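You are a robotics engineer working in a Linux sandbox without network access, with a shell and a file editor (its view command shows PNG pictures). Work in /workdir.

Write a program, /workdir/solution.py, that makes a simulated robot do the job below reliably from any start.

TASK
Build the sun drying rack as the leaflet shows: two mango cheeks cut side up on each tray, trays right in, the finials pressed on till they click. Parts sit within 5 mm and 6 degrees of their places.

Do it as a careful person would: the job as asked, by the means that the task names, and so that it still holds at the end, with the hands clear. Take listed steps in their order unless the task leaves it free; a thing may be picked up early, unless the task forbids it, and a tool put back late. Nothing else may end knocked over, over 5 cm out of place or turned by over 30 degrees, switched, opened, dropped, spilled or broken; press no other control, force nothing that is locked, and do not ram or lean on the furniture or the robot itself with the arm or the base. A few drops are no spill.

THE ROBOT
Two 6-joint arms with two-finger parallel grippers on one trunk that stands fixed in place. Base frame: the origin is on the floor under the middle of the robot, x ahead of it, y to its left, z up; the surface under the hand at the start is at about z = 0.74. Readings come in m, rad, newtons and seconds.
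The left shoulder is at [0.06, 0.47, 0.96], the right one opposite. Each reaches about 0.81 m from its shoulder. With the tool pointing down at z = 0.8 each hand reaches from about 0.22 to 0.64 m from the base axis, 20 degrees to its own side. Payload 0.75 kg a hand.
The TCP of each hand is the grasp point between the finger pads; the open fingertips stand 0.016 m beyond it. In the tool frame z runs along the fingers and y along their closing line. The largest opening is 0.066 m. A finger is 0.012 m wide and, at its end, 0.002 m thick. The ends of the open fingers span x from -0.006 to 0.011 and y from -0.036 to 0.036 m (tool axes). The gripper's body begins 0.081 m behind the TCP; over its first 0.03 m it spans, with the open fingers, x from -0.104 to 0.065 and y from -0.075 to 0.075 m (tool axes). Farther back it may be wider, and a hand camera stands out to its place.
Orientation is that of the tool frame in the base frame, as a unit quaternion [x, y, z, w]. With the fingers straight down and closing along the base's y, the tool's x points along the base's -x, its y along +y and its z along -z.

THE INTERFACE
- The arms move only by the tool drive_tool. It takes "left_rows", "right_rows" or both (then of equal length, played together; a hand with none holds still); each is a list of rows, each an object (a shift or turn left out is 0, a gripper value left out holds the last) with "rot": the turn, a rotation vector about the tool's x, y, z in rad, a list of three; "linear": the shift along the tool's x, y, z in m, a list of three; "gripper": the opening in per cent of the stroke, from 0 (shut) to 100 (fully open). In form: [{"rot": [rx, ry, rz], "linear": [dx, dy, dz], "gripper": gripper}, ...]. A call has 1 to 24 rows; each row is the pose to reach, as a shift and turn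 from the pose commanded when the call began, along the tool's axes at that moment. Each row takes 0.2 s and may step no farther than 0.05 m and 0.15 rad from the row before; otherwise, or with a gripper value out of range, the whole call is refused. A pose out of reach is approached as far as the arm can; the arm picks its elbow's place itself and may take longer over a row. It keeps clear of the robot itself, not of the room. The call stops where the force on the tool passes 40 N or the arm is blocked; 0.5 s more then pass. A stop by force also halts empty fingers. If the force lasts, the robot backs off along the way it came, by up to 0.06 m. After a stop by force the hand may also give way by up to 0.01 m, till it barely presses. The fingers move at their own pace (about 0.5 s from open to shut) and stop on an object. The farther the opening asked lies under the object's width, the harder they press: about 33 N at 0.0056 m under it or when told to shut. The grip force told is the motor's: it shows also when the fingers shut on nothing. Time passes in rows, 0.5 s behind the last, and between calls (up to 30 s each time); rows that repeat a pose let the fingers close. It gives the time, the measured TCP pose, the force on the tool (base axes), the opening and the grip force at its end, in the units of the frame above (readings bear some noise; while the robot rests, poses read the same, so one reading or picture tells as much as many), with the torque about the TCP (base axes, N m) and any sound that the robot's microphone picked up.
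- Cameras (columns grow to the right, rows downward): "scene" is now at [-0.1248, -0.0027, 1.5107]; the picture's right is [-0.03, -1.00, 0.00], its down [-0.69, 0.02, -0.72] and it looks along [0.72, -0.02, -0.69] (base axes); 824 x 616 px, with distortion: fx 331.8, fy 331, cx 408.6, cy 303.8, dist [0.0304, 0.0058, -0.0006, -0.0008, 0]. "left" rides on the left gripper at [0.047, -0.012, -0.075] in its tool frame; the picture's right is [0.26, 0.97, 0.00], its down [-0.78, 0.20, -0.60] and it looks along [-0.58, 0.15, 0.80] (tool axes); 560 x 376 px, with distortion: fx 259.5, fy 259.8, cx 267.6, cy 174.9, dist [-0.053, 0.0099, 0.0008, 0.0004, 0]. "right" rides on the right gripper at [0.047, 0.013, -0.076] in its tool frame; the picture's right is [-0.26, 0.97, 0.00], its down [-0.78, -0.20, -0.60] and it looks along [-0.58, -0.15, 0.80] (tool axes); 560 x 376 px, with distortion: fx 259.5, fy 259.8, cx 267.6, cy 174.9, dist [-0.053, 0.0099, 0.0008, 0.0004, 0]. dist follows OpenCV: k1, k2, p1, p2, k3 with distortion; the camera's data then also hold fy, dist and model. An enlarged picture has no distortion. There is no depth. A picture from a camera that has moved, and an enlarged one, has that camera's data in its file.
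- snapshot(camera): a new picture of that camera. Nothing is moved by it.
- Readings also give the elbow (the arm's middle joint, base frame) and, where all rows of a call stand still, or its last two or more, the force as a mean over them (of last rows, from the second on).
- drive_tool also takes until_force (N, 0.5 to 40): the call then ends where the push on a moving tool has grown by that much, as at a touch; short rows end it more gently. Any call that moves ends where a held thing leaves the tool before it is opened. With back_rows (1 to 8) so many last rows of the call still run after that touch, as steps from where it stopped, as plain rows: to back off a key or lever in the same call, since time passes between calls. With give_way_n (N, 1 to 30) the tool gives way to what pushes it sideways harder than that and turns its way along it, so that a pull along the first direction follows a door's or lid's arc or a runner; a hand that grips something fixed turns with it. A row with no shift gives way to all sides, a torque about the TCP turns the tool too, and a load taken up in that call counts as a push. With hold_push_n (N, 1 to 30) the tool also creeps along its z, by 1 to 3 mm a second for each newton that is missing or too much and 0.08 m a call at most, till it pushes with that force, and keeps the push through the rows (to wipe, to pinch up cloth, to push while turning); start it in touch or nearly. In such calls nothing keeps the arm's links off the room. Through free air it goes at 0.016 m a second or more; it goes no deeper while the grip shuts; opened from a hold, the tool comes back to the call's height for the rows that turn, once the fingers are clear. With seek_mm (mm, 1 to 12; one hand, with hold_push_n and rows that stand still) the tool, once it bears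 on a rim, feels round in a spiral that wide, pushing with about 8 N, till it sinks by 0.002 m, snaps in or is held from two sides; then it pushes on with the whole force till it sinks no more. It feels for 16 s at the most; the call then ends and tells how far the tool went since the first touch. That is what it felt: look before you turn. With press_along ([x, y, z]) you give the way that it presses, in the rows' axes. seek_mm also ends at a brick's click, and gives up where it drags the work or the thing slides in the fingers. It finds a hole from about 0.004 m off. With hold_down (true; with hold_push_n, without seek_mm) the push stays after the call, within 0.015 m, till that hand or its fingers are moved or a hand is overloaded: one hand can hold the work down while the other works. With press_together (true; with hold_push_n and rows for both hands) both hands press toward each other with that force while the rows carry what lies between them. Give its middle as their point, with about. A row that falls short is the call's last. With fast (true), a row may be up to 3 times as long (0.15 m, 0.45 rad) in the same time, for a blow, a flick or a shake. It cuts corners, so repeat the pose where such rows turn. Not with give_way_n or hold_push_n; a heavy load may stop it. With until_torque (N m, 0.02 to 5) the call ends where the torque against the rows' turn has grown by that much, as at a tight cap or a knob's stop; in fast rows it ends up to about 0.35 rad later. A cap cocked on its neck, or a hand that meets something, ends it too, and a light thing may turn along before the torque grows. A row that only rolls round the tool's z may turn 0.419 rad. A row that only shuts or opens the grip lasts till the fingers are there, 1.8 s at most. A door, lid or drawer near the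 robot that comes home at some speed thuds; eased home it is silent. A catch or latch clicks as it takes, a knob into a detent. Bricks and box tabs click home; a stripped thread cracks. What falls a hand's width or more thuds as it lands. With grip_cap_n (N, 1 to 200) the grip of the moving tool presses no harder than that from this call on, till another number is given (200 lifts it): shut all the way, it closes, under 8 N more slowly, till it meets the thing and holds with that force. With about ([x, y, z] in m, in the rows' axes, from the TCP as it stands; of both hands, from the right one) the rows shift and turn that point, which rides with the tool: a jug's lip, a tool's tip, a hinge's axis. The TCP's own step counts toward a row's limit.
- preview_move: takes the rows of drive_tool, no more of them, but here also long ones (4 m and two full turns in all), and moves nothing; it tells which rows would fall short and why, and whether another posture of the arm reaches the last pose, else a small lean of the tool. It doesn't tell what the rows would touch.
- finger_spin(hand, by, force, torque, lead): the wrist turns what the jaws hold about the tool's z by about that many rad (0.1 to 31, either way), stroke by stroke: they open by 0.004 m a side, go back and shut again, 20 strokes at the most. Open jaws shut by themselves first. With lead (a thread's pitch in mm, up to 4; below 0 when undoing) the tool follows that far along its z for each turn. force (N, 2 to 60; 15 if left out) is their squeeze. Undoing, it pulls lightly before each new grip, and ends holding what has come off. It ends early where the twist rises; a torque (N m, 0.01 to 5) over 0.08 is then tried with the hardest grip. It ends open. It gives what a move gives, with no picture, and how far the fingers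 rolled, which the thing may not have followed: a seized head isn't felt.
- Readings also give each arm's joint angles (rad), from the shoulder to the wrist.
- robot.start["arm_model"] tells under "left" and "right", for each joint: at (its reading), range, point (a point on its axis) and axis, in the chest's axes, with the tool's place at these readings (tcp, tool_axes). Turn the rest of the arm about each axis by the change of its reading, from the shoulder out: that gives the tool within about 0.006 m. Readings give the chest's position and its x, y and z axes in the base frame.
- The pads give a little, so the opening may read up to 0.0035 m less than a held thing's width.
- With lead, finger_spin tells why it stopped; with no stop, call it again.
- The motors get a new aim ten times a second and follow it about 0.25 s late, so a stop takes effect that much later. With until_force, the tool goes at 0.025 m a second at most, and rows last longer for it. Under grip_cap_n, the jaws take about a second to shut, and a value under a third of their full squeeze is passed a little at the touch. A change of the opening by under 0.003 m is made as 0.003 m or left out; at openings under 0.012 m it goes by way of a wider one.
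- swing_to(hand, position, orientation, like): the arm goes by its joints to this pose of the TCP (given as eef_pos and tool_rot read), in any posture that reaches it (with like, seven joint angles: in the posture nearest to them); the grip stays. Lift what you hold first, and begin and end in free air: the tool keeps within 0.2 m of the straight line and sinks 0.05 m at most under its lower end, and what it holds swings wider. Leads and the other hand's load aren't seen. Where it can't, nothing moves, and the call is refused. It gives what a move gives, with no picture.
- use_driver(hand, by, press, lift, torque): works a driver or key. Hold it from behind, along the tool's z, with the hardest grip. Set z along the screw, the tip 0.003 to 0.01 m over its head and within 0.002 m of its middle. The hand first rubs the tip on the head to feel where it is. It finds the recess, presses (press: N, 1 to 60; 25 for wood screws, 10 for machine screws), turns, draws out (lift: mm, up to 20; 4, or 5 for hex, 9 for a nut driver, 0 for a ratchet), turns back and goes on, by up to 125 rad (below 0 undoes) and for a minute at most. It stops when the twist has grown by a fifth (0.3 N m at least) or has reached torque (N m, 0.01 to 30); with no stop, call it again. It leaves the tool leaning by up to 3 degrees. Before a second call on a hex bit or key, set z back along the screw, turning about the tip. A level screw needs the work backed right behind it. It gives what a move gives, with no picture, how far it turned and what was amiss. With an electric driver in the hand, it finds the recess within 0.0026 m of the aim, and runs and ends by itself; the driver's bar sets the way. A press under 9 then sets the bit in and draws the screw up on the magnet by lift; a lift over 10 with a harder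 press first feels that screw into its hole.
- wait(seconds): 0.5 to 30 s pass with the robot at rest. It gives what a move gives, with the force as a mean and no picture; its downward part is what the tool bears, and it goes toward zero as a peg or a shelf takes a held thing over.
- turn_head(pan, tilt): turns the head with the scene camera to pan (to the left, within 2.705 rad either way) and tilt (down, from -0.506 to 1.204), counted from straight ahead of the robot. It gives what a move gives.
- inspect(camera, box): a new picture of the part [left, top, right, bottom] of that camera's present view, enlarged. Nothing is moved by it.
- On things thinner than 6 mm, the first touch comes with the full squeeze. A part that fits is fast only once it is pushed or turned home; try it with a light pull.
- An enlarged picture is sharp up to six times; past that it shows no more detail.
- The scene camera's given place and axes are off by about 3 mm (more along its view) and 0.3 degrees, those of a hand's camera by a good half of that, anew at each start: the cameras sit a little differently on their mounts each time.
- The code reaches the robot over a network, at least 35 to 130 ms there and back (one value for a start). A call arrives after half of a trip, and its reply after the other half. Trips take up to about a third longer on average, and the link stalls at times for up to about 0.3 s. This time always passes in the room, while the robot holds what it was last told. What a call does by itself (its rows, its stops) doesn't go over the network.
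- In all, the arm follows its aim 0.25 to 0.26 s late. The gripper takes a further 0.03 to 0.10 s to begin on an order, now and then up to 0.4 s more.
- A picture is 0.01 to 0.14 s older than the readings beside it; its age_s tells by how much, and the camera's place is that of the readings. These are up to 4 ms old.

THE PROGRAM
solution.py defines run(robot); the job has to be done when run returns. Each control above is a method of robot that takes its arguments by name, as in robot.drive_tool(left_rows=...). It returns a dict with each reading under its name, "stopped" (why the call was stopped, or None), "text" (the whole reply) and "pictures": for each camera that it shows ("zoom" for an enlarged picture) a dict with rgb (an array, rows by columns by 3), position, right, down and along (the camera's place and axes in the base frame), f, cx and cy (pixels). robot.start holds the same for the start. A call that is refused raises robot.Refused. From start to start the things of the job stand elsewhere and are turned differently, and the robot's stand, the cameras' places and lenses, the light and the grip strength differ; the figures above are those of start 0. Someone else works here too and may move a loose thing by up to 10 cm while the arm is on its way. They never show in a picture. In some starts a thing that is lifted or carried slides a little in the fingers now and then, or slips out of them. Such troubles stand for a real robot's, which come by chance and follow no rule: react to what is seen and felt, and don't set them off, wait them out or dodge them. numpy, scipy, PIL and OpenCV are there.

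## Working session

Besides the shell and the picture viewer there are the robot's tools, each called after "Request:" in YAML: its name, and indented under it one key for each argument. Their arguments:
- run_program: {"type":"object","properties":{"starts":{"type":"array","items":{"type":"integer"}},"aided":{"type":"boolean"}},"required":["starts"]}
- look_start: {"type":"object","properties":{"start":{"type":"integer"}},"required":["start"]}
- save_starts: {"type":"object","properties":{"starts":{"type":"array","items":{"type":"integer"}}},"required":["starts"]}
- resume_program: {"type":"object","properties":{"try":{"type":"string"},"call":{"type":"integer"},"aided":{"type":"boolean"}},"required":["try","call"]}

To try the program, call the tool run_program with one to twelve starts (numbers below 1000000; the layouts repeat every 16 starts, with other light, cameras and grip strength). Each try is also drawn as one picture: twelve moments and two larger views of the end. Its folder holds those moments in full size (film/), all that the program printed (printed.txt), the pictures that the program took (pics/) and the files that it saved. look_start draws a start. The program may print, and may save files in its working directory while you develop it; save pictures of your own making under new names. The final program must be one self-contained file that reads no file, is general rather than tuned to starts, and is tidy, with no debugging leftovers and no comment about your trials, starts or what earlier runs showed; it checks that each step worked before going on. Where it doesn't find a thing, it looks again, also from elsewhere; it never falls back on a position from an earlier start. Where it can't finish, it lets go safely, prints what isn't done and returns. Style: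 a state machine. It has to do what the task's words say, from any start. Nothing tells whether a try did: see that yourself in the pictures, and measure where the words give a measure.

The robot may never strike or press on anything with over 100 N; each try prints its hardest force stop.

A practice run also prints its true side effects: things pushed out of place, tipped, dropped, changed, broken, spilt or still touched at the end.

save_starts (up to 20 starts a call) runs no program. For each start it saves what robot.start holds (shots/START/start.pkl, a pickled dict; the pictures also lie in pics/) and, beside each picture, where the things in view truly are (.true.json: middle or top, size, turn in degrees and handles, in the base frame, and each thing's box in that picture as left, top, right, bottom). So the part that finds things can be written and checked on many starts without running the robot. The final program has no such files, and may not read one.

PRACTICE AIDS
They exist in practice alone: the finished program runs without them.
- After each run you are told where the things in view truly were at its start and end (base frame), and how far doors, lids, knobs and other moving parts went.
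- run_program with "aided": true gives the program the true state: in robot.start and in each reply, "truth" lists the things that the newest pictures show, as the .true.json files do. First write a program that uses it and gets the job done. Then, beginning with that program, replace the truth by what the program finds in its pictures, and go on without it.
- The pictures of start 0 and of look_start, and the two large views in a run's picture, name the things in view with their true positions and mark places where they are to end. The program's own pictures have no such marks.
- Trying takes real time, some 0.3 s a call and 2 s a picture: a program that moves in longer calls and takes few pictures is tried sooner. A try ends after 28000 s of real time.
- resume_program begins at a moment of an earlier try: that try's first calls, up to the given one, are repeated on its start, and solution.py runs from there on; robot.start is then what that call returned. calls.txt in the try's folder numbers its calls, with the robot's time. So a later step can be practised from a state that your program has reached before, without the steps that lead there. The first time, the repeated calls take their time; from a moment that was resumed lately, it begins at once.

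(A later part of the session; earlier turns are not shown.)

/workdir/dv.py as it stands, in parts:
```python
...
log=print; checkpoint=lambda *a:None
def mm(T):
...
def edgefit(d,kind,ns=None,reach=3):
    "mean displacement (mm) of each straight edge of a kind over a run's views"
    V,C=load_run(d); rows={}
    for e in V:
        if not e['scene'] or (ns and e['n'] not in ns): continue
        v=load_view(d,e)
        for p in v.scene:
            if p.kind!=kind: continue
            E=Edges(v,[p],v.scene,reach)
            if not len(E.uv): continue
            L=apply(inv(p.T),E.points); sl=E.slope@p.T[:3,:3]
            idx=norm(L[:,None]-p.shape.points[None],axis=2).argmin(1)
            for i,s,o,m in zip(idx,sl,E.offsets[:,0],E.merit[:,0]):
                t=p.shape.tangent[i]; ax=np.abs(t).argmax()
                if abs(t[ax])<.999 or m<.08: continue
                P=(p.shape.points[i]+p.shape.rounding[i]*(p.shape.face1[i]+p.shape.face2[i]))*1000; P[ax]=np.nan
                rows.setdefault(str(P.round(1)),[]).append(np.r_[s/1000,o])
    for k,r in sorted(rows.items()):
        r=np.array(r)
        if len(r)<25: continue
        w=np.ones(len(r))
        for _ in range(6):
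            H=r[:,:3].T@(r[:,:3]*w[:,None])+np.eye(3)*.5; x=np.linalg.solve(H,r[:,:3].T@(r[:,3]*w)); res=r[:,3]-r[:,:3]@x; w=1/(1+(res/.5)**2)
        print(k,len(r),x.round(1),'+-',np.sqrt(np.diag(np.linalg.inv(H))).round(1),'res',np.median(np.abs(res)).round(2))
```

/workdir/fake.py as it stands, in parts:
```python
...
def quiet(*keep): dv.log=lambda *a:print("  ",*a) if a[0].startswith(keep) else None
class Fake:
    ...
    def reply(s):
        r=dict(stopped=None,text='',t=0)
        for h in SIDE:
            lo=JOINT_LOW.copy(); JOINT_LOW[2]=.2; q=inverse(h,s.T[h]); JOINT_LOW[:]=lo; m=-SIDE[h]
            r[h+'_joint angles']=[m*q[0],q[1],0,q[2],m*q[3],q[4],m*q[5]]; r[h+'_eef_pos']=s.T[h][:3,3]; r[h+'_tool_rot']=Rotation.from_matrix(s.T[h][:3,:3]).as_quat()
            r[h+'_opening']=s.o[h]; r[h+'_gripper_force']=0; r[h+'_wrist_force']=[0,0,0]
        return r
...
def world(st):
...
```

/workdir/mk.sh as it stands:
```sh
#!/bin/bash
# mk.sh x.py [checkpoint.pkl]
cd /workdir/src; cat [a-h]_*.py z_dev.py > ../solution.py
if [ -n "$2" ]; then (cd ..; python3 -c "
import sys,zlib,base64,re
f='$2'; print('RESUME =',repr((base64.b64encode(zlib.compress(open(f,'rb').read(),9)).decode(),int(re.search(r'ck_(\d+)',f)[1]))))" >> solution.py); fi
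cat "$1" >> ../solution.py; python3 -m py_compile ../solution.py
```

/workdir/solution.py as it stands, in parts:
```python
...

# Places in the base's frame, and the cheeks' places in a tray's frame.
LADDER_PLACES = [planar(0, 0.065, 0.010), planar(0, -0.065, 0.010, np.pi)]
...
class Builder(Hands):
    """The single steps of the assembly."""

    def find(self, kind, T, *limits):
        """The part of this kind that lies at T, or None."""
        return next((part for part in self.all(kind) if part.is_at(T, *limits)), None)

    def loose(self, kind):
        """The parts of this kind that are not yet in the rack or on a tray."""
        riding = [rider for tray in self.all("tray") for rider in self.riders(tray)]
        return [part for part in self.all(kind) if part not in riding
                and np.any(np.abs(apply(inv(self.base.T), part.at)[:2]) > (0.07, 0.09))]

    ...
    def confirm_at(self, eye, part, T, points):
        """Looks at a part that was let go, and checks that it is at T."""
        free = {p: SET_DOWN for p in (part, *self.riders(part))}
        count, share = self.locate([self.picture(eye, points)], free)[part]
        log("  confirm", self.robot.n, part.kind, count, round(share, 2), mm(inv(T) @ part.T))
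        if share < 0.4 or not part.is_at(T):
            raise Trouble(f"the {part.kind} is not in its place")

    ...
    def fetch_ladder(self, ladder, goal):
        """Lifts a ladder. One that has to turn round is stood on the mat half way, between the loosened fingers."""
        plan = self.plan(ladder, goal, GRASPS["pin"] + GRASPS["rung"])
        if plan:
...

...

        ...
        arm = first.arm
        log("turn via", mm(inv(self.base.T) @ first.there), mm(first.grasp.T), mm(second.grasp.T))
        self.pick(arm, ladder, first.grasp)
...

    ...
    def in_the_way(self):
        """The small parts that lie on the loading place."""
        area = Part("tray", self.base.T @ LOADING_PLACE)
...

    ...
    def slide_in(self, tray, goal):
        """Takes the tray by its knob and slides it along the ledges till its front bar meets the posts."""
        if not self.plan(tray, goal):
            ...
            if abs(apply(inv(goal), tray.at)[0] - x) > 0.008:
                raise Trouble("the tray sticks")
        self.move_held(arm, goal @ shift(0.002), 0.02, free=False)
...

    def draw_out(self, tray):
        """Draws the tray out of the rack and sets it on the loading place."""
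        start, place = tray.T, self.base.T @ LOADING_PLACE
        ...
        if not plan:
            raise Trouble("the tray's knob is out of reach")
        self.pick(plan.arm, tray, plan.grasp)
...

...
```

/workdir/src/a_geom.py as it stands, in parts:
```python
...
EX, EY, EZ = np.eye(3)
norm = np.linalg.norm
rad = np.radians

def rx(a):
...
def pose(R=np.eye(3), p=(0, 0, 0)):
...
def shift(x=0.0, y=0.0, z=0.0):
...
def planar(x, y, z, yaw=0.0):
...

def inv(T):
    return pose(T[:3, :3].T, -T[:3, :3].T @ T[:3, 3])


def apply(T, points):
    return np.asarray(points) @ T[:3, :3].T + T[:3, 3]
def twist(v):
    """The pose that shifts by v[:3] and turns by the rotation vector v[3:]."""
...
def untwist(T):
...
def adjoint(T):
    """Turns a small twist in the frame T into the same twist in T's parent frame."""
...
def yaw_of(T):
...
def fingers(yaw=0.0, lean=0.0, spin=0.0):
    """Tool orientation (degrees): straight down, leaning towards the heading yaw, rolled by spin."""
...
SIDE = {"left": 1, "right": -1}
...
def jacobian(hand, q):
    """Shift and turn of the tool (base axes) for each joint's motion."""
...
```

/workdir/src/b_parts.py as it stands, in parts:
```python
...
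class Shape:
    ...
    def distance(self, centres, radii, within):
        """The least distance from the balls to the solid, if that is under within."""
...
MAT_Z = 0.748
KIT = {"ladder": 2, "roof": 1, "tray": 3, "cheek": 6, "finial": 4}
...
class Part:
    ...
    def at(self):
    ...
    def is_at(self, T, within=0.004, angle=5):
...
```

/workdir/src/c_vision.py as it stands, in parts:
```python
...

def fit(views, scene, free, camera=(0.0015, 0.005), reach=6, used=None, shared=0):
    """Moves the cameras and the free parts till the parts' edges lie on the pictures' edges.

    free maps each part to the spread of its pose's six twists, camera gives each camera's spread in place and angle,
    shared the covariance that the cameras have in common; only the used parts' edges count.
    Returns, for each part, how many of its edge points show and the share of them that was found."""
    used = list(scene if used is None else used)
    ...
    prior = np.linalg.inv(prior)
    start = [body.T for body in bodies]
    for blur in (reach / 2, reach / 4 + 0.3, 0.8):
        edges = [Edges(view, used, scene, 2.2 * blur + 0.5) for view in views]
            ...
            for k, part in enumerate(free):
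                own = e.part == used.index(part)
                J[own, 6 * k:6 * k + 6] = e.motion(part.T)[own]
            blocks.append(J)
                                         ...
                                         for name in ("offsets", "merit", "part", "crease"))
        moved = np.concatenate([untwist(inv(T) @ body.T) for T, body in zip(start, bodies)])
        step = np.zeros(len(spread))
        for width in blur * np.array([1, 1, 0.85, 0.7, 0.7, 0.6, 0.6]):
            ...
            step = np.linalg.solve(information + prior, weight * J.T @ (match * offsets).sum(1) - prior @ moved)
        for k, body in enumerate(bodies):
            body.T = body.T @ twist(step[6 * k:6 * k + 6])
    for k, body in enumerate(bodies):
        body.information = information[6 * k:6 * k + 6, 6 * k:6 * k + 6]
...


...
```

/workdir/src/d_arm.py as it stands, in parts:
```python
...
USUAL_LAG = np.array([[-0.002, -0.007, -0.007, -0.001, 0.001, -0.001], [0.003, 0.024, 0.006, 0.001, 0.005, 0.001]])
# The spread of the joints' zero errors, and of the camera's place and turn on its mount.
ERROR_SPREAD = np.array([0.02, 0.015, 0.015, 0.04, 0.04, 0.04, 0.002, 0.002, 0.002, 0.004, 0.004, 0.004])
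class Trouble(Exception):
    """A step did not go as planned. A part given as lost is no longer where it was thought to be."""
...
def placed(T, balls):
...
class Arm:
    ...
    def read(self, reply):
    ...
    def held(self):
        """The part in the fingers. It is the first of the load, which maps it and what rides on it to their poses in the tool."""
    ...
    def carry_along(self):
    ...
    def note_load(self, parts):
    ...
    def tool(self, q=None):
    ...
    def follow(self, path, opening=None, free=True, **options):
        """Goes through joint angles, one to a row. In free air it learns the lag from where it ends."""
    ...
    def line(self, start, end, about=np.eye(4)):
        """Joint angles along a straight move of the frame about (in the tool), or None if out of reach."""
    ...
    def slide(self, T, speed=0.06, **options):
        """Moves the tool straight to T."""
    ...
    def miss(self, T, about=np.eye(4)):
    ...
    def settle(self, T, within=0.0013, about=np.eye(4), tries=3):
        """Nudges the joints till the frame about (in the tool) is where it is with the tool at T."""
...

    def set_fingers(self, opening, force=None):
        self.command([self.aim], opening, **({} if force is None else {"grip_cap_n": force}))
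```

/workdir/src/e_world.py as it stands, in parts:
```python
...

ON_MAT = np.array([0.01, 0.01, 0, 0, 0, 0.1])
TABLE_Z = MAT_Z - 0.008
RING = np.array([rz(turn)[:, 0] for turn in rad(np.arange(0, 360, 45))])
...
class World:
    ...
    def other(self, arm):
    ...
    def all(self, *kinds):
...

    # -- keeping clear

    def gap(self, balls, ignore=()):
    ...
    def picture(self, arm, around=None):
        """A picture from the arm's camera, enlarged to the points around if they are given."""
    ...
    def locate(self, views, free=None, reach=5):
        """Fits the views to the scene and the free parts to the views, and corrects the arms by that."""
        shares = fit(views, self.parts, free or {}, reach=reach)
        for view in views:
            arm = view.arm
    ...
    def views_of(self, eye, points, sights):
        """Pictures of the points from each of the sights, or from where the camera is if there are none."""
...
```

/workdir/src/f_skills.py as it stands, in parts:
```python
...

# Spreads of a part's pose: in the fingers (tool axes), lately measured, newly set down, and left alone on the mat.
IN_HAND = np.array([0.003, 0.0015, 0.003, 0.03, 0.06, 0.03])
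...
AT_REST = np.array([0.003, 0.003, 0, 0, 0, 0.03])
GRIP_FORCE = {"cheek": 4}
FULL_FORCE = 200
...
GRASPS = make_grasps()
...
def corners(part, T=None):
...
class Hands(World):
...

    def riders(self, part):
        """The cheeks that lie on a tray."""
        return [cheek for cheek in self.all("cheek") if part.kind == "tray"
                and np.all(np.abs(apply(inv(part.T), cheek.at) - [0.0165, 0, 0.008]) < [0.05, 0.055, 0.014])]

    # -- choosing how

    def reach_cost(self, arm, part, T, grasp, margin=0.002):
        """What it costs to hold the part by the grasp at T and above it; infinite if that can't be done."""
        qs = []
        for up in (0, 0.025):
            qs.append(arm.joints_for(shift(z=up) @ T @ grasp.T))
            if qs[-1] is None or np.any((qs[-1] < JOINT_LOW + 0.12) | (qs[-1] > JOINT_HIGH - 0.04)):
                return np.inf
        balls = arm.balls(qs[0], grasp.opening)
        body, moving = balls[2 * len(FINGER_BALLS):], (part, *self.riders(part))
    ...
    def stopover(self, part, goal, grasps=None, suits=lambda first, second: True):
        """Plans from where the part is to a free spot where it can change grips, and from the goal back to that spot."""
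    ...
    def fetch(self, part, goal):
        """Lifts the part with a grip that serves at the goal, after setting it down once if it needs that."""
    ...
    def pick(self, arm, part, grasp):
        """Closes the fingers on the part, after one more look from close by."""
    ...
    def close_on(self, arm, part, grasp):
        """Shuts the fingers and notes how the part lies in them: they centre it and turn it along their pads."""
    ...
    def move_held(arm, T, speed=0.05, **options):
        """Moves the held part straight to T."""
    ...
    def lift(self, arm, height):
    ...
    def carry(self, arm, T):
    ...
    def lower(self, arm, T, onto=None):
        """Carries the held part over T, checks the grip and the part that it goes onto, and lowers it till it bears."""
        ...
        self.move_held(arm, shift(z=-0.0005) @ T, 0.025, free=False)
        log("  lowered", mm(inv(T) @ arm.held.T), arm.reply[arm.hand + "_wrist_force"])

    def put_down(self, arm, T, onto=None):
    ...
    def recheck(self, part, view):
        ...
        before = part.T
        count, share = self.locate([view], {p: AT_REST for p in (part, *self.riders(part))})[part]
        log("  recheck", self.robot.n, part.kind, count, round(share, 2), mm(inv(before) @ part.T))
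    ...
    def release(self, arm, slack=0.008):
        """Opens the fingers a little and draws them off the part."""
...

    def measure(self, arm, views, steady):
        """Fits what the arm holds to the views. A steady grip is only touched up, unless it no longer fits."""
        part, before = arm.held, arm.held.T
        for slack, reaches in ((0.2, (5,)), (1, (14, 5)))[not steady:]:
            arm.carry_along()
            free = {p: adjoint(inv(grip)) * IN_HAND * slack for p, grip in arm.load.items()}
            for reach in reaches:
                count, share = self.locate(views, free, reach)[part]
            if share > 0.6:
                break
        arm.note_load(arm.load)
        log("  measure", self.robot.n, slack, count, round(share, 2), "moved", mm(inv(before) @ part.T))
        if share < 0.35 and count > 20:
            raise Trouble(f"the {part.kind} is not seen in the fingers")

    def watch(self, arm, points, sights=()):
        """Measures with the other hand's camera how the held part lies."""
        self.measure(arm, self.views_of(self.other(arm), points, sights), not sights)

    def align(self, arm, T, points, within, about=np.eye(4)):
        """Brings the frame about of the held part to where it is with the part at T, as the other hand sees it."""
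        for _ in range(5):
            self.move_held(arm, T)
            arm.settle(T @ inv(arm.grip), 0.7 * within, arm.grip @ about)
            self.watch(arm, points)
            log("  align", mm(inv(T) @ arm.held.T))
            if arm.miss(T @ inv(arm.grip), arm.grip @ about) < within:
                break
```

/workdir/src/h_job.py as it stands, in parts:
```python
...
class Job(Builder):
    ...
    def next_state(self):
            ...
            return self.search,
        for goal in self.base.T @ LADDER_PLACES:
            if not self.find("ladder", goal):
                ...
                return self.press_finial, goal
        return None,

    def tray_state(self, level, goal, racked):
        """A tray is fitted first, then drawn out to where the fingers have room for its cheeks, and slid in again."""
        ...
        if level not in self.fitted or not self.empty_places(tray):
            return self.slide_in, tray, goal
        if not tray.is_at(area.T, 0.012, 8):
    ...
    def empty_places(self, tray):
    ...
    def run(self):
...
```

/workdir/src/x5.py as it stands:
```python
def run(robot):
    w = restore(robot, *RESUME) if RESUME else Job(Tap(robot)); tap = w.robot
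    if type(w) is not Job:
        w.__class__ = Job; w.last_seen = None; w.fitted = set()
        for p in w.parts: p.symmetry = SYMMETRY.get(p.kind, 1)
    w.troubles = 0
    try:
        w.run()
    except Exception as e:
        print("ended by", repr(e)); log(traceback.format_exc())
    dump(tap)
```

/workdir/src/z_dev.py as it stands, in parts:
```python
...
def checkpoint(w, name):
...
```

```bash
cd /workdir && cat > ed.py <<'E'
def sub(f,a,b):
    f='/workdir/src/'+f; s=open(f).read(); assert s.count(a)==1,(f,s.count(a),a); open(f,'w').write(s.replace(a,b))
def cut(f,a,z,b):
    "replace from marker a up to (not including) marker z"
    f='/workdir/src/'+f; s=open(f).read(); assert s.count(a)==1,(f,s.count(a),a); i=s.index(a); j=s.index(z,i+1) if z else len(s); open(f,'w').write(s[:i]+b+s[j:])
E
python3 - <<'E'
from ed import *
sub('c_vision.py','''def fit(views, scene, free, camera=(0.0015, 0.005), reach=6, used=None, shared=0):''','''def fit(views, scene, free, camera=(0.0015, 0.005), reach=6, used=None, shared=0, borne=lambda part: ()):''')
sub('c_vision.py','''    shared the covariance that the cameras have in common; only the used parts' edges count.
''','''    shared the covariance that the cameras have in common; only the used parts' edges count, and what is borne
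    by a part moves with it.
''')
sub('c_vision.py','''    start = [body.T for body in bodies]
''','''    groups = [(part, *borne(part)) for part in free] + [(view,) for view in views]
    moved = np.zeros(len(spread))
''')
sub('c_vision.py','''                own = e.part == used.index(part)
''','''                own = np.isin(e.part, [used.index(member) for member in groups[k]])
''')
sub('c_vision.py','''        moved = np.concatenate([untwist(inv(T) @ body.T) for T, body in zip(start, bodies)])
''','')
sub('c_vision.py','''        for k, body in enumerate(bodies):
            body.T = body.T @ twist(step[6 * k:6 * k + 6])
''','''        moved += step
        for body, group, change in zip(bodies, groups, step.reshape(-1, 6)):
            motion = body.T @ twist(change) @ inv(body.T)
            for member in group:
                member.T = motion @ member.T
''')
sub('d_arm.py','''# The spread of the joints' zero''','''STIFFNESS = np.array([155, 260, 330, 55, 125, 50])
# The spread of the joints' zero''')
sub('d_arm.py','''    def set_fingers(self''','''    def press(self, point, forces):
        """Bears straight down at the point with one force after the other: each joint aims beyond by what it yields."""
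        q = self.goal
        yields = jacobian(self.hand, q).T @ np.r_[-EZ, np.cross(point - self.tool(q)[:3, 3], -EZ)] / STIFFNESS
        self.follow([q + force * yields for force in forces], free=False)

    def set_fingers(self''')
sub('e_world.py','''    # -- keeping clear
''','''    def riders(self, part):
        """The cheeks that lie on a tray."""
        return [cheek for cheek in self.all("cheek") if part.kind == "tray"
                and np.all(np.abs(apply(inv(part.T), cheek.at) - [0.0165, 0, 0.008]) < [0.05, 0.055, 0.014])]

    def racked(self, *kinds):
        """The parts of these kinds that rest on the base or on one another above it."""
        return [part for part in self.all(*kinds) if part not in self.left.load and part not in self.right.load
                and np.all(np.abs(apply(inv(self.base.T), part.at)[:2]) < (0.08, 0.09))]

    def borne(self, part):
        return self.racked(*KIT) if part is self.base else self.riders(part)

    # -- keeping clear
''')
sub('e_world.py','''        shares = fit(views, self.parts, free or {}, reach=reach)
''','''        leaning = {ladder: LEANING for ladder in self.racked("ladder")}
        shares = fit(views, self.parts, {**leaning, **(free or {})}, reach=reach, borne=self.borne)
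''')
sub('e_world.py','''ON_MAT = np.array([0.01, 0.01, 0, 0, 0, 0.1])
''','''# Spreads of a part's pose: found on the mat, left alone there, and a ladder's play in the base.
ON_MAT = np.array([0.01, 0.01, 0, 0, 0, 0.1])
AT_REST = np.array([0.003, 0.003, 0, 0, 0, 0.03])
LEANING = np.array([0.0002, 0.0002, 0, 0.008, 0, 0.002])
''')
cut('f_skills.py','# Spreads of a part','GRIP_FORCE','''# The spread of a part's pose in the fingers (tool axes).
IN_HAND = np.array([0.003, 0.0015, 0.003, 0.03, 0.06, 0.03])
''')
cut('f_skills.py','    def riders(self','    # -- choosing how','')
sub('f_skills.py','''{p: AT_REST for p in (part, *self.riders(part))})[part]''','''{part: AT_REST, **{rider: AT_REST / 3 for rider in self.riders(part)}})[part]''')
cut('f_skills.py','    def measure(self',None,'''    def measure(self, arm, views, steady):
        """Fits what the arm holds to the views. A steady grip is only touched up, unless it no longer fits."""
        part, before = arm.held, arm.held.T
        for slack, reaches in ((0.2, (5,)), (1, (14, 5)))[not steady:]:
            arm.carry_along()
            free = {part: adjoint(inv(arm.grip)) * IN_HAND * slack}
            if slack == 1:
                free.update({other: AT_REST / 2 for other in (self.base, *self.riders(part))})
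            for reach in reaches:
                count, share = self.locate(views, free, reach)[part]
            if share > 0.6:
                break
        arm.note_load(arm.load)
        log("  measure", self.robot.n, slack, count, round(share, 2), "moved", mm(inv(before) @ part.T), "base", mm(inv(self.all("mat")[0].T) @ self.base.T))
        if share < 0.35 and count > 20:
            raise Trouble(f"the {part.kind} is not seen in the fingers")

    def watch(self, arm, points, sights=()):
        """Measures how the held part lies, with its own hand's camera and the other one's."""
        self.measure(arm, self.views_of(self.other(arm), points, sights) + [self.picture(arm)], not sights)

    def align(self, arm, onto, place, points, within, about=np.eye(4)):
        """Brings the held part, or the frame about in it, to a place that is counted from the part onto."""
        for _ in range(5):
            self.move_held(arm, onto.T @ place)
            arm.settle(onto.T @ place @ inv(arm.grip), 0.7 * within, arm.grip @ about)
            self.watch(arm, points)
            log("  align", mm(inv(onto.T @ place) @ arm.held.T), [mm(inv(self.base.T) @ l.T) for l in self.racked("ladder")])
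            if arm.miss(onto.T @ place @ inv(arm.grip), arm.grip @ about) < within:
                break
''')
E
cat > src/g_build.py <<'E'


# ---------------------------------------------------------------- the leaflet's steps

# Places in the base's frame, and the cheeks' places in a tray's frame.
LADDER_PLACES = [planar(0, 0.065, 0.010), planar(0, -0.065, 0.010, np.pi)]
TRAY_PLACES = [shift(-0.017, 0, 0.038 + 0.046 * level) for level in range(3)]
ROOF_PLACE = shift(z=0.173)
FINIAL_PLACES = [shift(x, y, 0.182) for x in (0.046, -0.046) for y in (-0.065, 0.065)]
LOADING_PLACE = shift(x=-0.167)
CHEEK_PLACES = [shift(0.0165, y, 0.004) for y in (0.027, -0.027)]
BASE_TOP, PIN_TOP = 0.023, 0.195
# Spreads of a part's pose just after it was let go.
SEATED = np.array([0.0015, 0.0015, 0.003, 0.015, 0.015, 0.01])
ON_LEDGES = np.array([0.004, 0.001, 0.0005, 0.003, 0.003, 0.01])


class Builder(Hands):
    """The single steps of the assembly."""

    def find(self, kind, T, *limits):
        """The part of this kind that lies at T, or None."""
        return next((part for part in self.all(kind) if part.is_at(T, *limits)), None)

    def loose(self, kind):
        """The parts of this kind that are not yet in the rack or on a tray."""
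        placed_ones = self.racked(kind) + [rider for tray in self.all("tray") for rider in self.riders(tray)]
        return [part for part in self.all(kind) if part not in placed_ones]

    def nearest(self, kind, T):
        return min(self.loose(kind), key=lambda part: norm(part.at - T[:3, 3]))

    def hover(self, arm, place, offset, distance, *lines):
        """Brings the held part near its place, and the other camera to sight lines (heading, elevation) on it.

        Returns the points that are worth watching."""
        self.carry(arm, self.base.T @ offset @ place)
        points = np.r_[corners(arm.held), corners(arm.held, self.base.T @ place)]
        self.watch(arm, points, [(SIDE[arm.hand] * heading, elevation, distance) for heading, elevation in lines])
        return points

    def enter(self, arm, onto, place, mates, points):
        """Lowers the held part past the place where its mates (pegs or holes) meet those of the part onto."""
        for _ in range(4):
            self.align(arm, onto, shift(z=0.003) @ place, points, 0.0011, shift(*np.mean(mates, 0)))
            self.move_held(arm, onto.T @ shift(z=-0.006) @ place, 0.02, free=False)
            self.watch(arm, points)
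            log("  entered", mm(inv(onto.T @ place) @ arm.held.T), arm.reply[arm.hand + "_wrist_force"])
            if (apply(arm.held.T, mates) - apply(onto.T @ place, mates))[:, 2].max() < -0.003:
                return
            self.lift(arm, 0.010)
        raise Trouble(f"the {arm.held.kind} does not go into its place")

    def leave_at(self, arm, place, points, spread):
        """Lets the held part go, and looks with both cameras whether it is in its place."""
        part = arm.held
        riders = {rider: inv(part.T) @ rider.T for rider in self.riders(part)}
        self.release(arm, 0.012)
        part.T = self.base.T @ place
        for rider, T in riders.items():
            rider.T = part.T @ T
        views = [self.picture(self.other(arm), points), self.picture(arm)]
        for reach in (10, 5):
            count, share = self.locate(views, {part: spread}, reach)[part]
        log("  confirm", self.robot.n, part.kind, count, round(share, 2), mm(inv(self.base.T @ place) @ part.T))
        if share < 0.4 or not part.is_at(self.base.T @ place):
            raise Trouble(f"the {part.kind} is not in its place")

    # -- ladders

    def fetch_ladder(self, ladder, goal):
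        """Lifts a ladder. One that has to turn round is stood on the mat half way, between the loosened fingers."""
        plan = self.plan(ladder, goal, GRASPS["pin"] + GRASPS["rung"])
        if plan:
            self.pick(plan.arm, ladder, plan.grasp)
            self.lift(plan.arm, 0.028)
            return plan.arm

        def swings(first, second):
            same = first.arm is second.arm and first.grasp.T[:3, 1] @ second.grasp.T[:3, 1] > 0.9
            return same and first.arm.line(second.there @ first.grasp.T, second.there @ second.grasp.T)

        first, second = self.stopover(ladder, goal, GRASPS["rung"], swings)
        arm = first.arm
        log("turn via", mm(inv(self.base.T) @ first.there), mm(first.grasp.T), mm(second.grasp.T))
        self.pick(arm, ladder, first.grasp)
        self.lift(arm, 0.028)
        self.lower(arm, first.there)
        arm.load = {}
        arm.set_fingers(arm.width + 0.005)
        ladder.T = planar(*ladder.at[:2], MAT_Z, yaw_of(ladder.T))
        arm.slide(ladder.T @ second.grasp.T, 0.07)
        arm.settle(ladder.T @ second.grasp.T, 0.002)
        self.close_on(arm, ladder, second.grasp)
        self.lift(arm, 0.028)
        return arm

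    def stand_ladder(self, place):
        goal = self.base.T @ place
        arm = self.fetch_ladder(self.nearest("ladder", goal), goal)
        lines = ((15, 20), (70, 20)) if place[1, 3] * SIDE[arm.hand] < 0 else ((0, 30), (32, 18))
        points = self.hover(arm, place, shift(z=0.024), 0.28, *lines)
        self.enter(arm, self.base, shift(z=BASE_TOP - place[2, 3]) @ place, [-0.046 * EX, 0.046 * EX], points)
        self.move_held(arm, self.base.T @ shift(z=-0.001) @ place, 0.02, free=False)
        self.leave_at(arm, place, points, SEATED)

    # -- trays and cheeks

    def in_the_way(self):
        """The small parts that lie on the loading place."""
        area = Part("tray", self.base.T @ LOADING_PLACE)
        found = []
        for part in self.loose("cheek") + self.loose("finial"):
            balls = placed(inv(area.T) @ part.T, part.shape.balls) * [1, 1, 0, 0]
            if area.shape.distance(balls[:, :3], balls[:, 3], 1) < 0.010:
                found.append(part)
        return found, area

    def bring_tray(self, tray):
        place = self.base.T @ LOADING_PLACE
        self.put_down(self.fetch(tray, place), place)

    def slide_in(self, tray, place):
        """Takes the tray by its knob and slides it along the ledges till its front bar meets the posts."""
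        if not self.plan(tray, self.base.T @ place):
            self.bring_tray(tray)
        arm = self.fetch(tray, self.base.T @ place)
        points = self.hover(arm, place, shift(-0.127, 0, 0.003), 0.26, (40, 40), (80, 15))
        self.align(arm, self.base, place @ shift(-0.115, 0, 0.003), points, 0.0016, shift(x=0.065))
        for x, z in ((-0.075, 0.003), (-0.012, 0.002), (0, 0.0005), (0.0005, 0)):
            self.move_held(arm, self.base.T @ place @ shift(x, 0, z), 0.04, free=False)
            self.watch(arm, points)
            depth = apply(inv(self.base.T @ place), tray.at)[0]
            log("  in", x, mm(inv(self.base.T @ place) @ tray.T), arm.reply[arm.hand + "_wrist_force"])
            if depth < x - 0.008:
                raise Trouble("the tray sticks")
            if depth > -0.0015:
                break
        self.leave_at(arm, place, points, ON_LEDGES)

    def draw_out(self, tray):
        """Draws the tray out of the rack and sets it on the loading place."""
        place = self.base.T @ LOADING_PLACE
        plan = self.plan(tray, place)
        if not plan:
            raise Trouble("the tray's knob is out of reach")
        self.pick(plan.arm, tray, plan.grasp)
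        level = planar(*self.base.at[:2], tray.at[2], yaw_of(self.base.T))
        self.move_held(plan.arm, tray.T @ shift(-0.004, 0, 0.003), 0.03, free=False)
        self.move_held(plan.arm, level @ shift(-0.177, 0, 0.004), 0.05, free=False)
        self.put_down(plan.arm, place)

    def lay_cheek(self, tray, place):
        cheek = self.find("cheek", tray.T @ place, 0.02, 180) or self.nearest("cheek", tray.T @ place)
        self.put_down(self.fetch(cheek, tray.T @ place), tray.T @ place, tray)

    # -- roof and finials

    def ladder_at(self, side):
        """The ladder on the left (side > 0) or on the right, and the base's frame counted from it."""
        place = LADDER_PLACES[int(side < 0)]
        return self.find("ladder", self.base.T @ place), inv(place)

    def lay_roof(self):
        """The ladders may lean, so the roof is tipped and threaded onto the pins of one, then of the other."""
        arm = self.fetch(self.all("roof")[0], self.base.T @ ROOF_PLACE)
        first = SIDE[arm.hand]
        points = self.hover(arm, ROOF_PLACE, shift(z=0.036), 0.25, (65, 30), (20, 12))
        for side in (first, -first):
            ladder, frame = self.ladder_at(side)
            tipped = shift(0, 0.065 * side, PIN_TOP) @ pose(rx(rad(4) * -first)) @ shift(y=-0.065 * side)
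            self.enter(arm, ladder, frame @ tipped, [(x, 0.065 * side, 0) for x in (-0.046, 0.046)], points)
        self.move_held(arm, self.base.T @ shift(z=0.008) @ ROOF_PLACE, 0.02, free=False)
        self.move_held(arm, self.base.T @ ROOF_PLACE, 0.02, free=False)
        self.leave_at(arm, ROOF_PLACE, points, SEATED)

    def press_finial(self, place):
        side = np.sign(place[1, 3])
        finial = max(self.loose("finial"), key=lambda part: side * part.at[1])
        arm = self.fetch(finial, self.base.T @ place)
        points = self.hover(arm, place, shift(z=0.024), 0.20, (75, 15), (10, 15))
        ladder, frame = self.ladder_at(side)
        checkpoint(self, "finial")
        self.enter(arm, ladder, frame @ shift(z=PIN_TOP - place[2, 3]) @ place, [0 * EZ], points)
        self.move_held(arm, ladder.T @ frame @ place, 0.02, free=False)
        self.watch(arm, points)
        log("  down", mm(inv(ladder.T @ frame @ place) @ finial.T), arm.reply[arm.hand + "_wrist_force"])
        seat = arm.goal
        for force in (10, 20, 27):
            arm.press(finial.at, np.linspace(0, force, 6))
            log("  pressed", force, mm(inv(ladder.T @ frame @ place) @ finial.T), arm.reply[arm.hand + "_wrist_force"], arm.reply["text"].split("\n")[-2:])
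            clicked = "click" in arm.reply["text"]
            arm.follow(np.linspace(arm.goal, seat, 4), free=False)
            self.watch(arm, points)
            log("  eased", mm(inv(ladder.T @ frame @ place) @ finial.T), arm.reply[arm.hand + "_wrist_force"])
            if clicked:
                break
        self.leave_at(arm, place, points, SEATED)
E
python3 - <<'E'
from ed import *
cut('h_job.py','        for goal in self.base.T @ LADDER_PLACES:','        return None,','''        for place in LADDER_PLACES:
            if not self.find("ladder", self.base.T @ place):
                return self.stand_ladder, place
        for level, place in enumerate(TRAY_PLACES):
            tray = self.find("tray", self.base.T @ place, 0.02, 15)
            if not tray or self.empty_places(tray) or not tray.is_at(self.base.T @ place):
                return self.tray_state(level, place, tray)
        if not self.find("roof", self.base.T @ ROOF_PLACE):
            return self.lay_roof,
        for place in FINIAL_PLACES:
            if not self.find("finial", self.base.T @ place):
                return self.press_finial, place
''')
s=open('src/h_job.py').read().replace('level, goal, racked','level, place, racked').replace('self.slide_in, tray, goal','self.slide_in, tray, place'); open('src/h_job.py','w').write(s)
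E
cat > t12.py <<'E'
exec(open('fake.py').read())
quiet(*sys.argv[1].split(','))
for st in map(int,sys.argv[2:]):
    w=world(st); t=time.time()
    try: w.run()
    except Trouble as e:
        print(e,[f.name for f in traceback.extract_tb(e.__traceback__)])
    print(st,w.robot.n,w.robot.pics,round(time.time()-t,1))
E
sed -i "s/r=dict(stopped=None,text='',t=0)/r=dict(stopped=None,text='click',t=0)/" fake.py
python3 t12.py none 12 5 2>&1 | tail
```

```text
12 330 205 20.2
5 401 226 24.2
```

```bash
cd /workdir && ./mk.sh x5.py
```

```text
(no output)
```

Request:
run_program:
  starts: [12,5]

```text
start 12: the program ran to its end; ended at 65 s after 41 calls; force stops 0; side effects: none; picture: runs/015_start12/film.png
truly, at the start (base frame, m): ladder side middle [0.575, -0.157, 0.842], turned -90.0 degrees; ladder side middle [0.575, -0.222, 0.842], turned -90.0 degrees; cane tray middle [0.573, 0.168, 0.757], turned -90.0 degrees; mango cheek middle [0.419, -0.067, 0.759], turned -78.0 degrees; mango cheek middle [0.438, -0.16, 0.759], turned -63.0 degrees; cane tray middle [0.573, 0.333, 0.757], turned -90.0 degrees; mango cheek middle [0.372, -0.287, 0.759], turned 5.0 degrees; mango cheek middle [0.447, -0.287, 0.759], turned 0.0 degrees; cane tray middle [0.411, 0.333, 0.757], turned -90.0 degrees; mango cheek middle [0.372, -0.392, 0.759], turned 10.0 degrees; mango cheek middle [0.447, -0.392, 0.759], turned 5.0 degrees; net roof middle [0.575, -0.359, 0.763], turned -90.0 degrees; red finial middle [0.375, 0.208, 0.758], turned -90.0 degrees; red finial middle [0.455, 0.237, 0.758], turned -58.0 degrees; red finial middle [0.381, 0.083, 0.758], turned 162.0 degrees; red finial middle [0.462, 0.123, 0.758], turned 39.0 degrees
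truly, at the end (base frame, m): ladder side middle [0.575, -0.157, 0.842], turned -90.0 degrees; ladder side middle [0.575, -0.222, 0.842], turned -90.0 degrees; cane tray middle [0.573, 0.168, 0.757], turned -90.0 degrees; mango cheek middle [0.419, -0.067, 0.759], turned -78.0 degrees; mango cheek middle [0.438, -0.16, 0.759], turned -63.0 degrees; cane tray middle [0.573, 0.333, 0.757], turned -90.0 degrees; mango cheek middle [0.372, -0.287, 0.759], turned 5.0 degrees; mango cheek middle [0.447, -0.287, 0.759], turned 0.0 degrees; cane tray middle [0.411, 0.333, 0.757], turned -90.0 degrees; mango cheek middle [0.372, -0.392, 0.759], turned 10.0 degrees; mango cheek middle [0.447, -0.392, 0.759], turned 5.0 degrees; net roof middle [0.575, -0.359, 0.763], turned -90.0 degrees; red finial middle [0.375, 0.208, 0.758], turned -90.0 degrees; red finial middle [0.455, 0.237, 0.758], turned -58.0 degrees; red finial middle [0.381, 0.083, 0.758], turned 162.0 degrees; red finial middle [0.462, 0.123, 0.758], turned 39.0 degrees
ended by ValueError('Non-positive determinant (left-handed or null coordinate frame) in rotation matrix 0: [[ 8.200e+62 -1.321e+63  1.051e+63]\n [-1.319e+63  2.125e+63 -1.691e+63]\n [ 1.051e+63 -1.693e+63  1.347e+63]].')

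start 5: the program ran to its end; ended at 65 s after 41 calls; force stops 0; side effects: none; picture: runs/015_start5/film.png
truly, at the start (base frame, m): ladder side middle [0.625, -0.207, 0.842], turned -90.0 degrees; ladder side middle [0.625, -0.272, 0.842], turned -90.0 degrees; cane tray middle [0.623, 0.118, 0.757], turned -90.0 degrees; mango cheek middle [0.391, -0.181, 0.759], turned 55.0 degrees; mango cheek middle [0.497, -0.232, 0.759], turned -5.0 degrees; cane tray middle [0.623, 0.283, 0.757], turned -90.0 degrees; mango cheek middle [0.422, -0.337, 0.759], turned 5.0 degrees; mango cheek middle [0.497, -0.337, 0.759], turned 0.0 degrees; cane tray middle [0.461, 0.283, 0.757], turned -90.0 degrees; mango cheek middle [0.411, -0.435, 0.759], turned -25.0 degrees; mango cheek middle [0.497, -0.442, 0.759], turned 5.0 degrees; net roof middle [0.662, -0.411, 0.763], turned -157.0 degrees; red finial middle [0.411, 0.166, 0.758], turned -117.0 degrees; red finial middle [0.485, 0.158, 0.758], turned -90.0 degrees; red finial middle [0.447, -0.009, 0.758], turned -87.0 degrees; red finial middle [0.514, 0.065, 0.758], turned -87.0 degrees
truly, at the end (base frame, m): ladder side middle [0.625, -0.207, 0.842], turned -90.0 degrees; ladder side middle [0.625, -0.272, 0.842], turned -90.0 degrees; cane tray middle [0.623, 0.118, 0.757], turned -90.0 degrees; mango cheek middle [0.391, -0.181, 0.759], turned 55.0 degrees; mango cheek middle [0.497, -0.232, 0.759], turned -5.0 degrees; cane tray middle [0.623, 0.283, 0.757], turned -90.0 degrees; mango cheek middle [0.422, -0.337, 0.759], turned 5.0 degrees; mango cheek middle [0.497, -0.337, 0.759], turned 0.0 degrees; cane tray middle [0.461, 0.283, 0.757], turned -90.0 degrees; mango cheek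 middle [0.411, -0.435, 0.759], turned -25.0 degrees; mango cheek middle [0.497, -0.442, 0.759], turned 5.0 degrees; net roof middle [0.662, -0.411, 0.763], turned -157.0 degrees; red finial middle [0.411, 0.166, 0.758], turned -117.0 degrees; red finial middle [0.485, 0.158, 0.758], turned -90.0 degrees; red finial middle [0.447, -0.009, 0.758], turned -87.0 degrees; red finial middle [0.514, 0.065, 0.758], turned -87.0 degrees
ended by ValueError('Non-positive determinant (left-handed or null coordinate frame) in rotation matrix 0: [[ 1420.216 10468.565  1785.644]\n [10412.293 76750.108 13091.421]\n [ 1783.966 13149.799  2242.988]].')
```

```bash
cd /workdir && python3 - <<'E'
from ed import *
sub('a_geom.py','''def inv(T):
    return pose(T[:3, :3].T, -T[:3, :3].T @ T[:3, 3])


''','')
sub('a_geom.py','norm = np.linalg.norm\n','inv, norm = np.linalg.inv, np.linalg.norm\n')
import glob
for f in glob.glob('src/[b-h]_*.py'):
    s=open(f).read().replace('np.linalg.inv(','inv('); open(f,'w').write(s)
E
./mk.sh x5.py
```

```text
(no output)
```

Request:
run_program:
  starts: [12,5]

```text
start 12: the program ran to its end; ended at 696 s after 492 calls; force stops 0; side effects: none; picture: runs/016_start12/film.png
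truly, at the start (base frame, m): ladder side middle [0.575, -0.157, 0.842], turned -90.0 degrees; ladder side middle [0.575, -0.222, 0.842], turned -90.0 degrees; cane tray middle [0.573, 0.168, 0.757], turned -90.0 degrees; mango cheek middle [0.419, -0.067, 0.759], turned -78.0 degrees; mango cheek middle [0.438, -0.16, 0.759], turned -63.0 degrees; cane tray middle [0.573, 0.333, 0.757], turned -90.0 degrees; mango cheek middle [0.372, -0.287, 0.759], turned 5.0 degrees; mango cheek middle [0.447, -0.287, 0.759], turned 0.0 degrees; cane tray middle [0.411, 0.333, 0.757], turned -90.0 degrees; mango cheek middle [0.372, -0.392, 0.759], turned 10.0 degrees; mango cheek middle [0.447, -0.392, 0.759], turned 5.0 degrees; net roof middle [0.575, -0.359, 0.763], turned -90.0 degrees; red finial middle [0.375, 0.208, 0.758], turned -90.0 degrees; red finial middle [0.455, 0.237, 0.758], turned -58.0 degrees; red finial middle [0.381, 0.083, 0.758], turned 162.0 degrees; red finial middle [0.462, 0.123, 0.758], turned 39.0 degrees
truly, at the end (base frame, m): ladder side middle [0.571, 0.043, 0.85], turned -90.0 degrees; ladder side middle [0.571, -0.077, 0.85], turned 90.0 degrees; cane tray middle [0.553, -0.016, 0.795], turned -90.0 degrees; mango cheek middle [0.567, 0.012, 0.801], turned 90.0 degrees; mango cheek middle [0.569, -0.043, 0.801], turned -89.0 degrees; cane tray middle [0.389, -0.02, 0.757], turned -90.0 degrees; mango cheek middle [0.572, -0.042, 0.847], turned 91.0 degrees; mango cheek middle [0.567, 0.011, 0.847], turned -88.0 degrees; cane tray middle [0.554, -0.016, 0.841], turned -90.0 degrees; mango cheek middle [0.409, -0.044, 0.763], turned 73.0 degrees; mango cheek middle [0.399, 0.014, 0.763], turned 80.0 degrees; net roof middle [0.575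, -0.359, 0.763], turned -90.0 degrees; red finial middle [0.375, 0.208, 0.758], turned -90.0 degrees; red finial middle [0.53, 0.188, 0.758], turned -57.0 degrees; red finial middle [0.381, 0.083, 0.758], turned 161.0 degrees; red finial middle [0.462, 0.123, 0.758], turned 39.0 degrees
trouble 492 slide_in the right arm was stopped: stopped in row 5 (right hand): the held thing left the tool; the commanded pose is now the measured one
ended by Trouble('the right arm was stopped: stopped in row 5 (right hand): the held thing left the tool; the commanded pose is now the measured one')

start 5: the program ran to its end; ended at 806 s after 601 calls; force stops 0; side effects: rack cheek5 is still touched; picture: runs/016_start5/film.png
truly, at the start (base frame, m): ladder side middle [0.625, -0.207, 0.842], turned -90.0 degrees; ladder side middle [0.625, -0.272, 0.842], turned -90.0 degrees; cane tray middle [0.623, 0.118, 0.757], turned -90.0 degrees; mango cheek middle [0.391, -0.181, 0.759], turned 55.0 degrees; mango cheek middle [0.497, -0.232, 0.759], turned -5.0 degrees; cane tray middle [0.623, 0.283, 0.757], turned -90.0 degrees; mango cheek middle [0.422, -0.337, 0.759], turned 5.0 degrees; mango cheek middle [0.497, -0.337, 0.759], turned 0.0 degrees; cane tray middle [0.461, 0.283, 0.757], turned -90.0 degrees; mango cheek middle [0.411, -0.435, 0.759], turned -25.0 degrees; mango cheek middle [0.497, -0.442, 0.759], turned 5.0 degrees; net roof middle [0.662, -0.411, 0.763], turned -157.0 degrees; red finial middle [0.411, 0.166, 0.758], turned -117.0 degrees; red finial middle [0.485, 0.158, 0.758], turned -90.0 degrees; red finial middle [0.447, -0.009, 0.758], turned -87.0 degrees; red finial middle [0.514, 0.065, 0.758], turned -87.0 degrees
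truly, at the end (base frame, m): ladder side middle [0.621, -0.007, 0.85], turned -90.0 degrees; ladder side middle [0.621, -0.127, 0.85], turned 90.0 degrees; cane tray middle [0.604, -0.066, 0.795], turned -90.0 degrees; mango cheek middle [0.619, -0.04, 0.801], turned 89.0 degrees; mango cheek middle [0.62, -0.093, 0.801], turned 90.0 degrees; cane tray middle [0.455, -0.067, 0.757], turned -90.0 degrees; mango cheek middle [0.621, -0.094, 0.847], turned 90.0 degrees; mango cheek middle [0.62, -0.041, 0.847], turned 90.0 degrees; cane tray middle [0.604, -0.067, 0.841], turned -90.0 degrees; mango cheek middle [0.471, -0.039, 0.763], turned -90.0 degrees; mango cheek middle [0.472, -0.097, 0.78], turned 90.0 degrees; net roof middle [0.662, -0.411, 0.763], turned -157.0 degrees; red finial middle [0.411, 0.166, 0.758], turned -117.0 degrees; red finial middle [0.485, 0.158, 0.758], turned -90.0 degrees; red finial middle [0.447, 0.036, 0.758], turned -93.0 degrees; red finial middle [0.514, 0.065, 0.758], turned -87.0 degrees
trouble 520 slide_in the tray is not where it was
trouble 601 lay_cheek the tray is not where it was
ended by Trouble('the tray is not where it was')
```

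```bash
cd /workdir && grep -n "checkpoint\|confirm\|TROUBLE\|  in \|entered" runs/016_start12/log.txt | cut -c1-150 | head -90; tail -22 runs/016_start12/log.txt | cut -c1-200 | head -14
```

```text
1:== checkpoint 0 survey t 0.0 0
19:== checkpoint 41 stand_ladder t 64.7 75
36:  entered [-0.8 0.5 -5.7 | -0.2 -0.1 0.1] [1.0, 4.2, 2.8]
37:  confirm 91 ladder 444 0.88 [-0.8 0.4 0.1 | -0.1 -0.2 -0.1]
38:== checkpoint 91 stand_ladder t 125.2 151
51:  entered [0.9 0.2 -4.8 | 0.3 -0.6 -0.2] [2.9, 3.4, 3.3]
52:  confirm 132 ladder 441 0.84 [0.0 -0.1 0.3 | 0.1 0.3 0.2]
53:== checkpoint 132 move_aside t 185.0 248
62:== checkpoint 147 slide_in t 219.3 289
71:  in -0.075 [-74.8 0.2 2.6 | 0.2 -0.2 -0.1] [-6.0, 11.4, 2.1]
73:  in -0.012 [-13.0 -0.7 1.0 | -0.1 0.0 -0.1] [-8.7, 13.9, 2.0]
75:  in 0 [-0.8 -0.8 0.4 | -0.1 -0.1 0.2] [-11.0, 14.7, 3.1]
76:  confirm 176 tray 277 0.65 [-0.9 -1.1 0.4 | 0.0 -0.1 0.2]
77:== checkpoint 176 draw_out t 241.9 340
86:== checkpoint 191 lay_cheek t 279.4 370
96:== checkpoint 204 lay_cheek t 297.5 391
106:== checkpoint 217 slide_in t 314.8 410
115:  in -0.075 [-75.9 0.2 1.8 | -0.2 -0.2 -0.1] [-8.9, -13.0, 1.1]
117:  in -0.012 [-12.8 -0.6 0.7 | -0.2 -0.1 -0.4] [-11.3, -15.0, 0.4]
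119:  in 0 [-1.5 0.6 -0.1 | -0.1 0.1 -0.1] [-11.7, -12.7, 2.1]
121:  in 0.0005 [-1.4 0.5 -0.2 | -0.1 0.0 -0.0] [-13.9, -15.4, 1.4]
122:  confirm 250 tray 207 0.72 [-1.0 0.7 -0.1 | -0.1 0.2 0.1]
123:== checkpoint 250 slide_in t 345.6 463
136:  in -0.075 [-75.2 1.0 4.6 | 0.4 0.1 0.4] [-6.0, 12.9, 0.4]
138:  in -0.012 [-12.5 0.8 1.3 | 0.3 0.1 0.1] [-8.8, 14.5, -0.5]
140:  in 0 [-1.1 0.0 1.0 | 0.3 0.2 0.1] [-11.2, 15.3, -0.3]
141:  confirm 295 tray 265 0.65 [-1.7 -0.3 0.3 | -0.0 0.2 0.1]
142:== checkpoint 295 draw_out t 376.7 528
151:== checkpoint 313 lay_cheek t 426.2 561
161:== checkpoint 331 lay_cheek t 453.9 593
171:== checkpoint 348 slide_in t 480.1 621
180:  in -0.075 [-74.6 0.2 2.8 | 0.1 -0.2 -0.2] [-7.3, -12.5, -0.5]
182:  in -0.012 [-12.9 -0.1 0.7 | -0.0 -0.1 -0.2] [-10.7, -15.2, 0.1]
184:  in 0 [-0.7 0.9 0.2 | 0.1 -0.1 -0.1] [-12.1, -16.5, -1.3]
185:  confirm 379 tray 225 0.7 [-0.8 0.9 -0.0 | -0.2 -0.1 0.0]
186:== checkpoint 379 slide_in t 516.8 670
195:  in -0.075 [-74.8 -0.3 3.4 | 0.3 -0.2 -0.1] [-5.1, 11.2, 0.4]
197:  in -0.012 [-13.0 0.4 0.5 | 0.0 -0.0 -0.0] [-7.5, 11.7, 0.8]
199:  in 0 [-1.4 -1.2 0.6 | -0.3 -0.1 -0.0] [-10.4, 12.7, 0.8]
200:  confirm 414 tray 262 0.58 [-2.1 -0.7 0.3 | 0.0 -0.0 0.0]
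201:== checkpoint 414 draw_out t 547.8 733
210:== checkpoint 432 lay_cheek t 596.5 770
220:== checkpoint 450 lay_cheek t 622.8 800
230:== checkpoint 467 lay_cheek t 648.8 828
240:== checkpoint 483 slide_in t 656.5 855
246:TROUBLE 492 the right arm was stopped: stopped in row 5 (right hand): the held thing left the tool; the commanded pose is now the measured one
    raise trouble
  File "solution.py", line 1674, in run
    state(*arguments)
    ~~~~~^^^^^^^^^^^^
  File "solution.py", line 1532, in slide_in
    points = self.hover(arm, place, shift(-0.127, 0, 0.003), 0.26, (40, 40), (80, 15))
  File "solution.py", line 1441, in hover
    self.carry(arm, self.base.T @ offset @ place)
    ~~~~~~~~~~^^^^^^^^^^^^^^^^^^^^^^^^^^^^^^^^^^^
  File "solution.py", line 1331, in carry
    self.travel(arm, T @ inv(arm.grip), speed=0.11)
    ~~~~~~~~~~~^^^^^^^^^^^^^^^^^^^^^^^^^^^^^^^^^^^^
  File "solution.py", line 850, in travel
    arm.follow(arm.paced(path, speed), opening)
```

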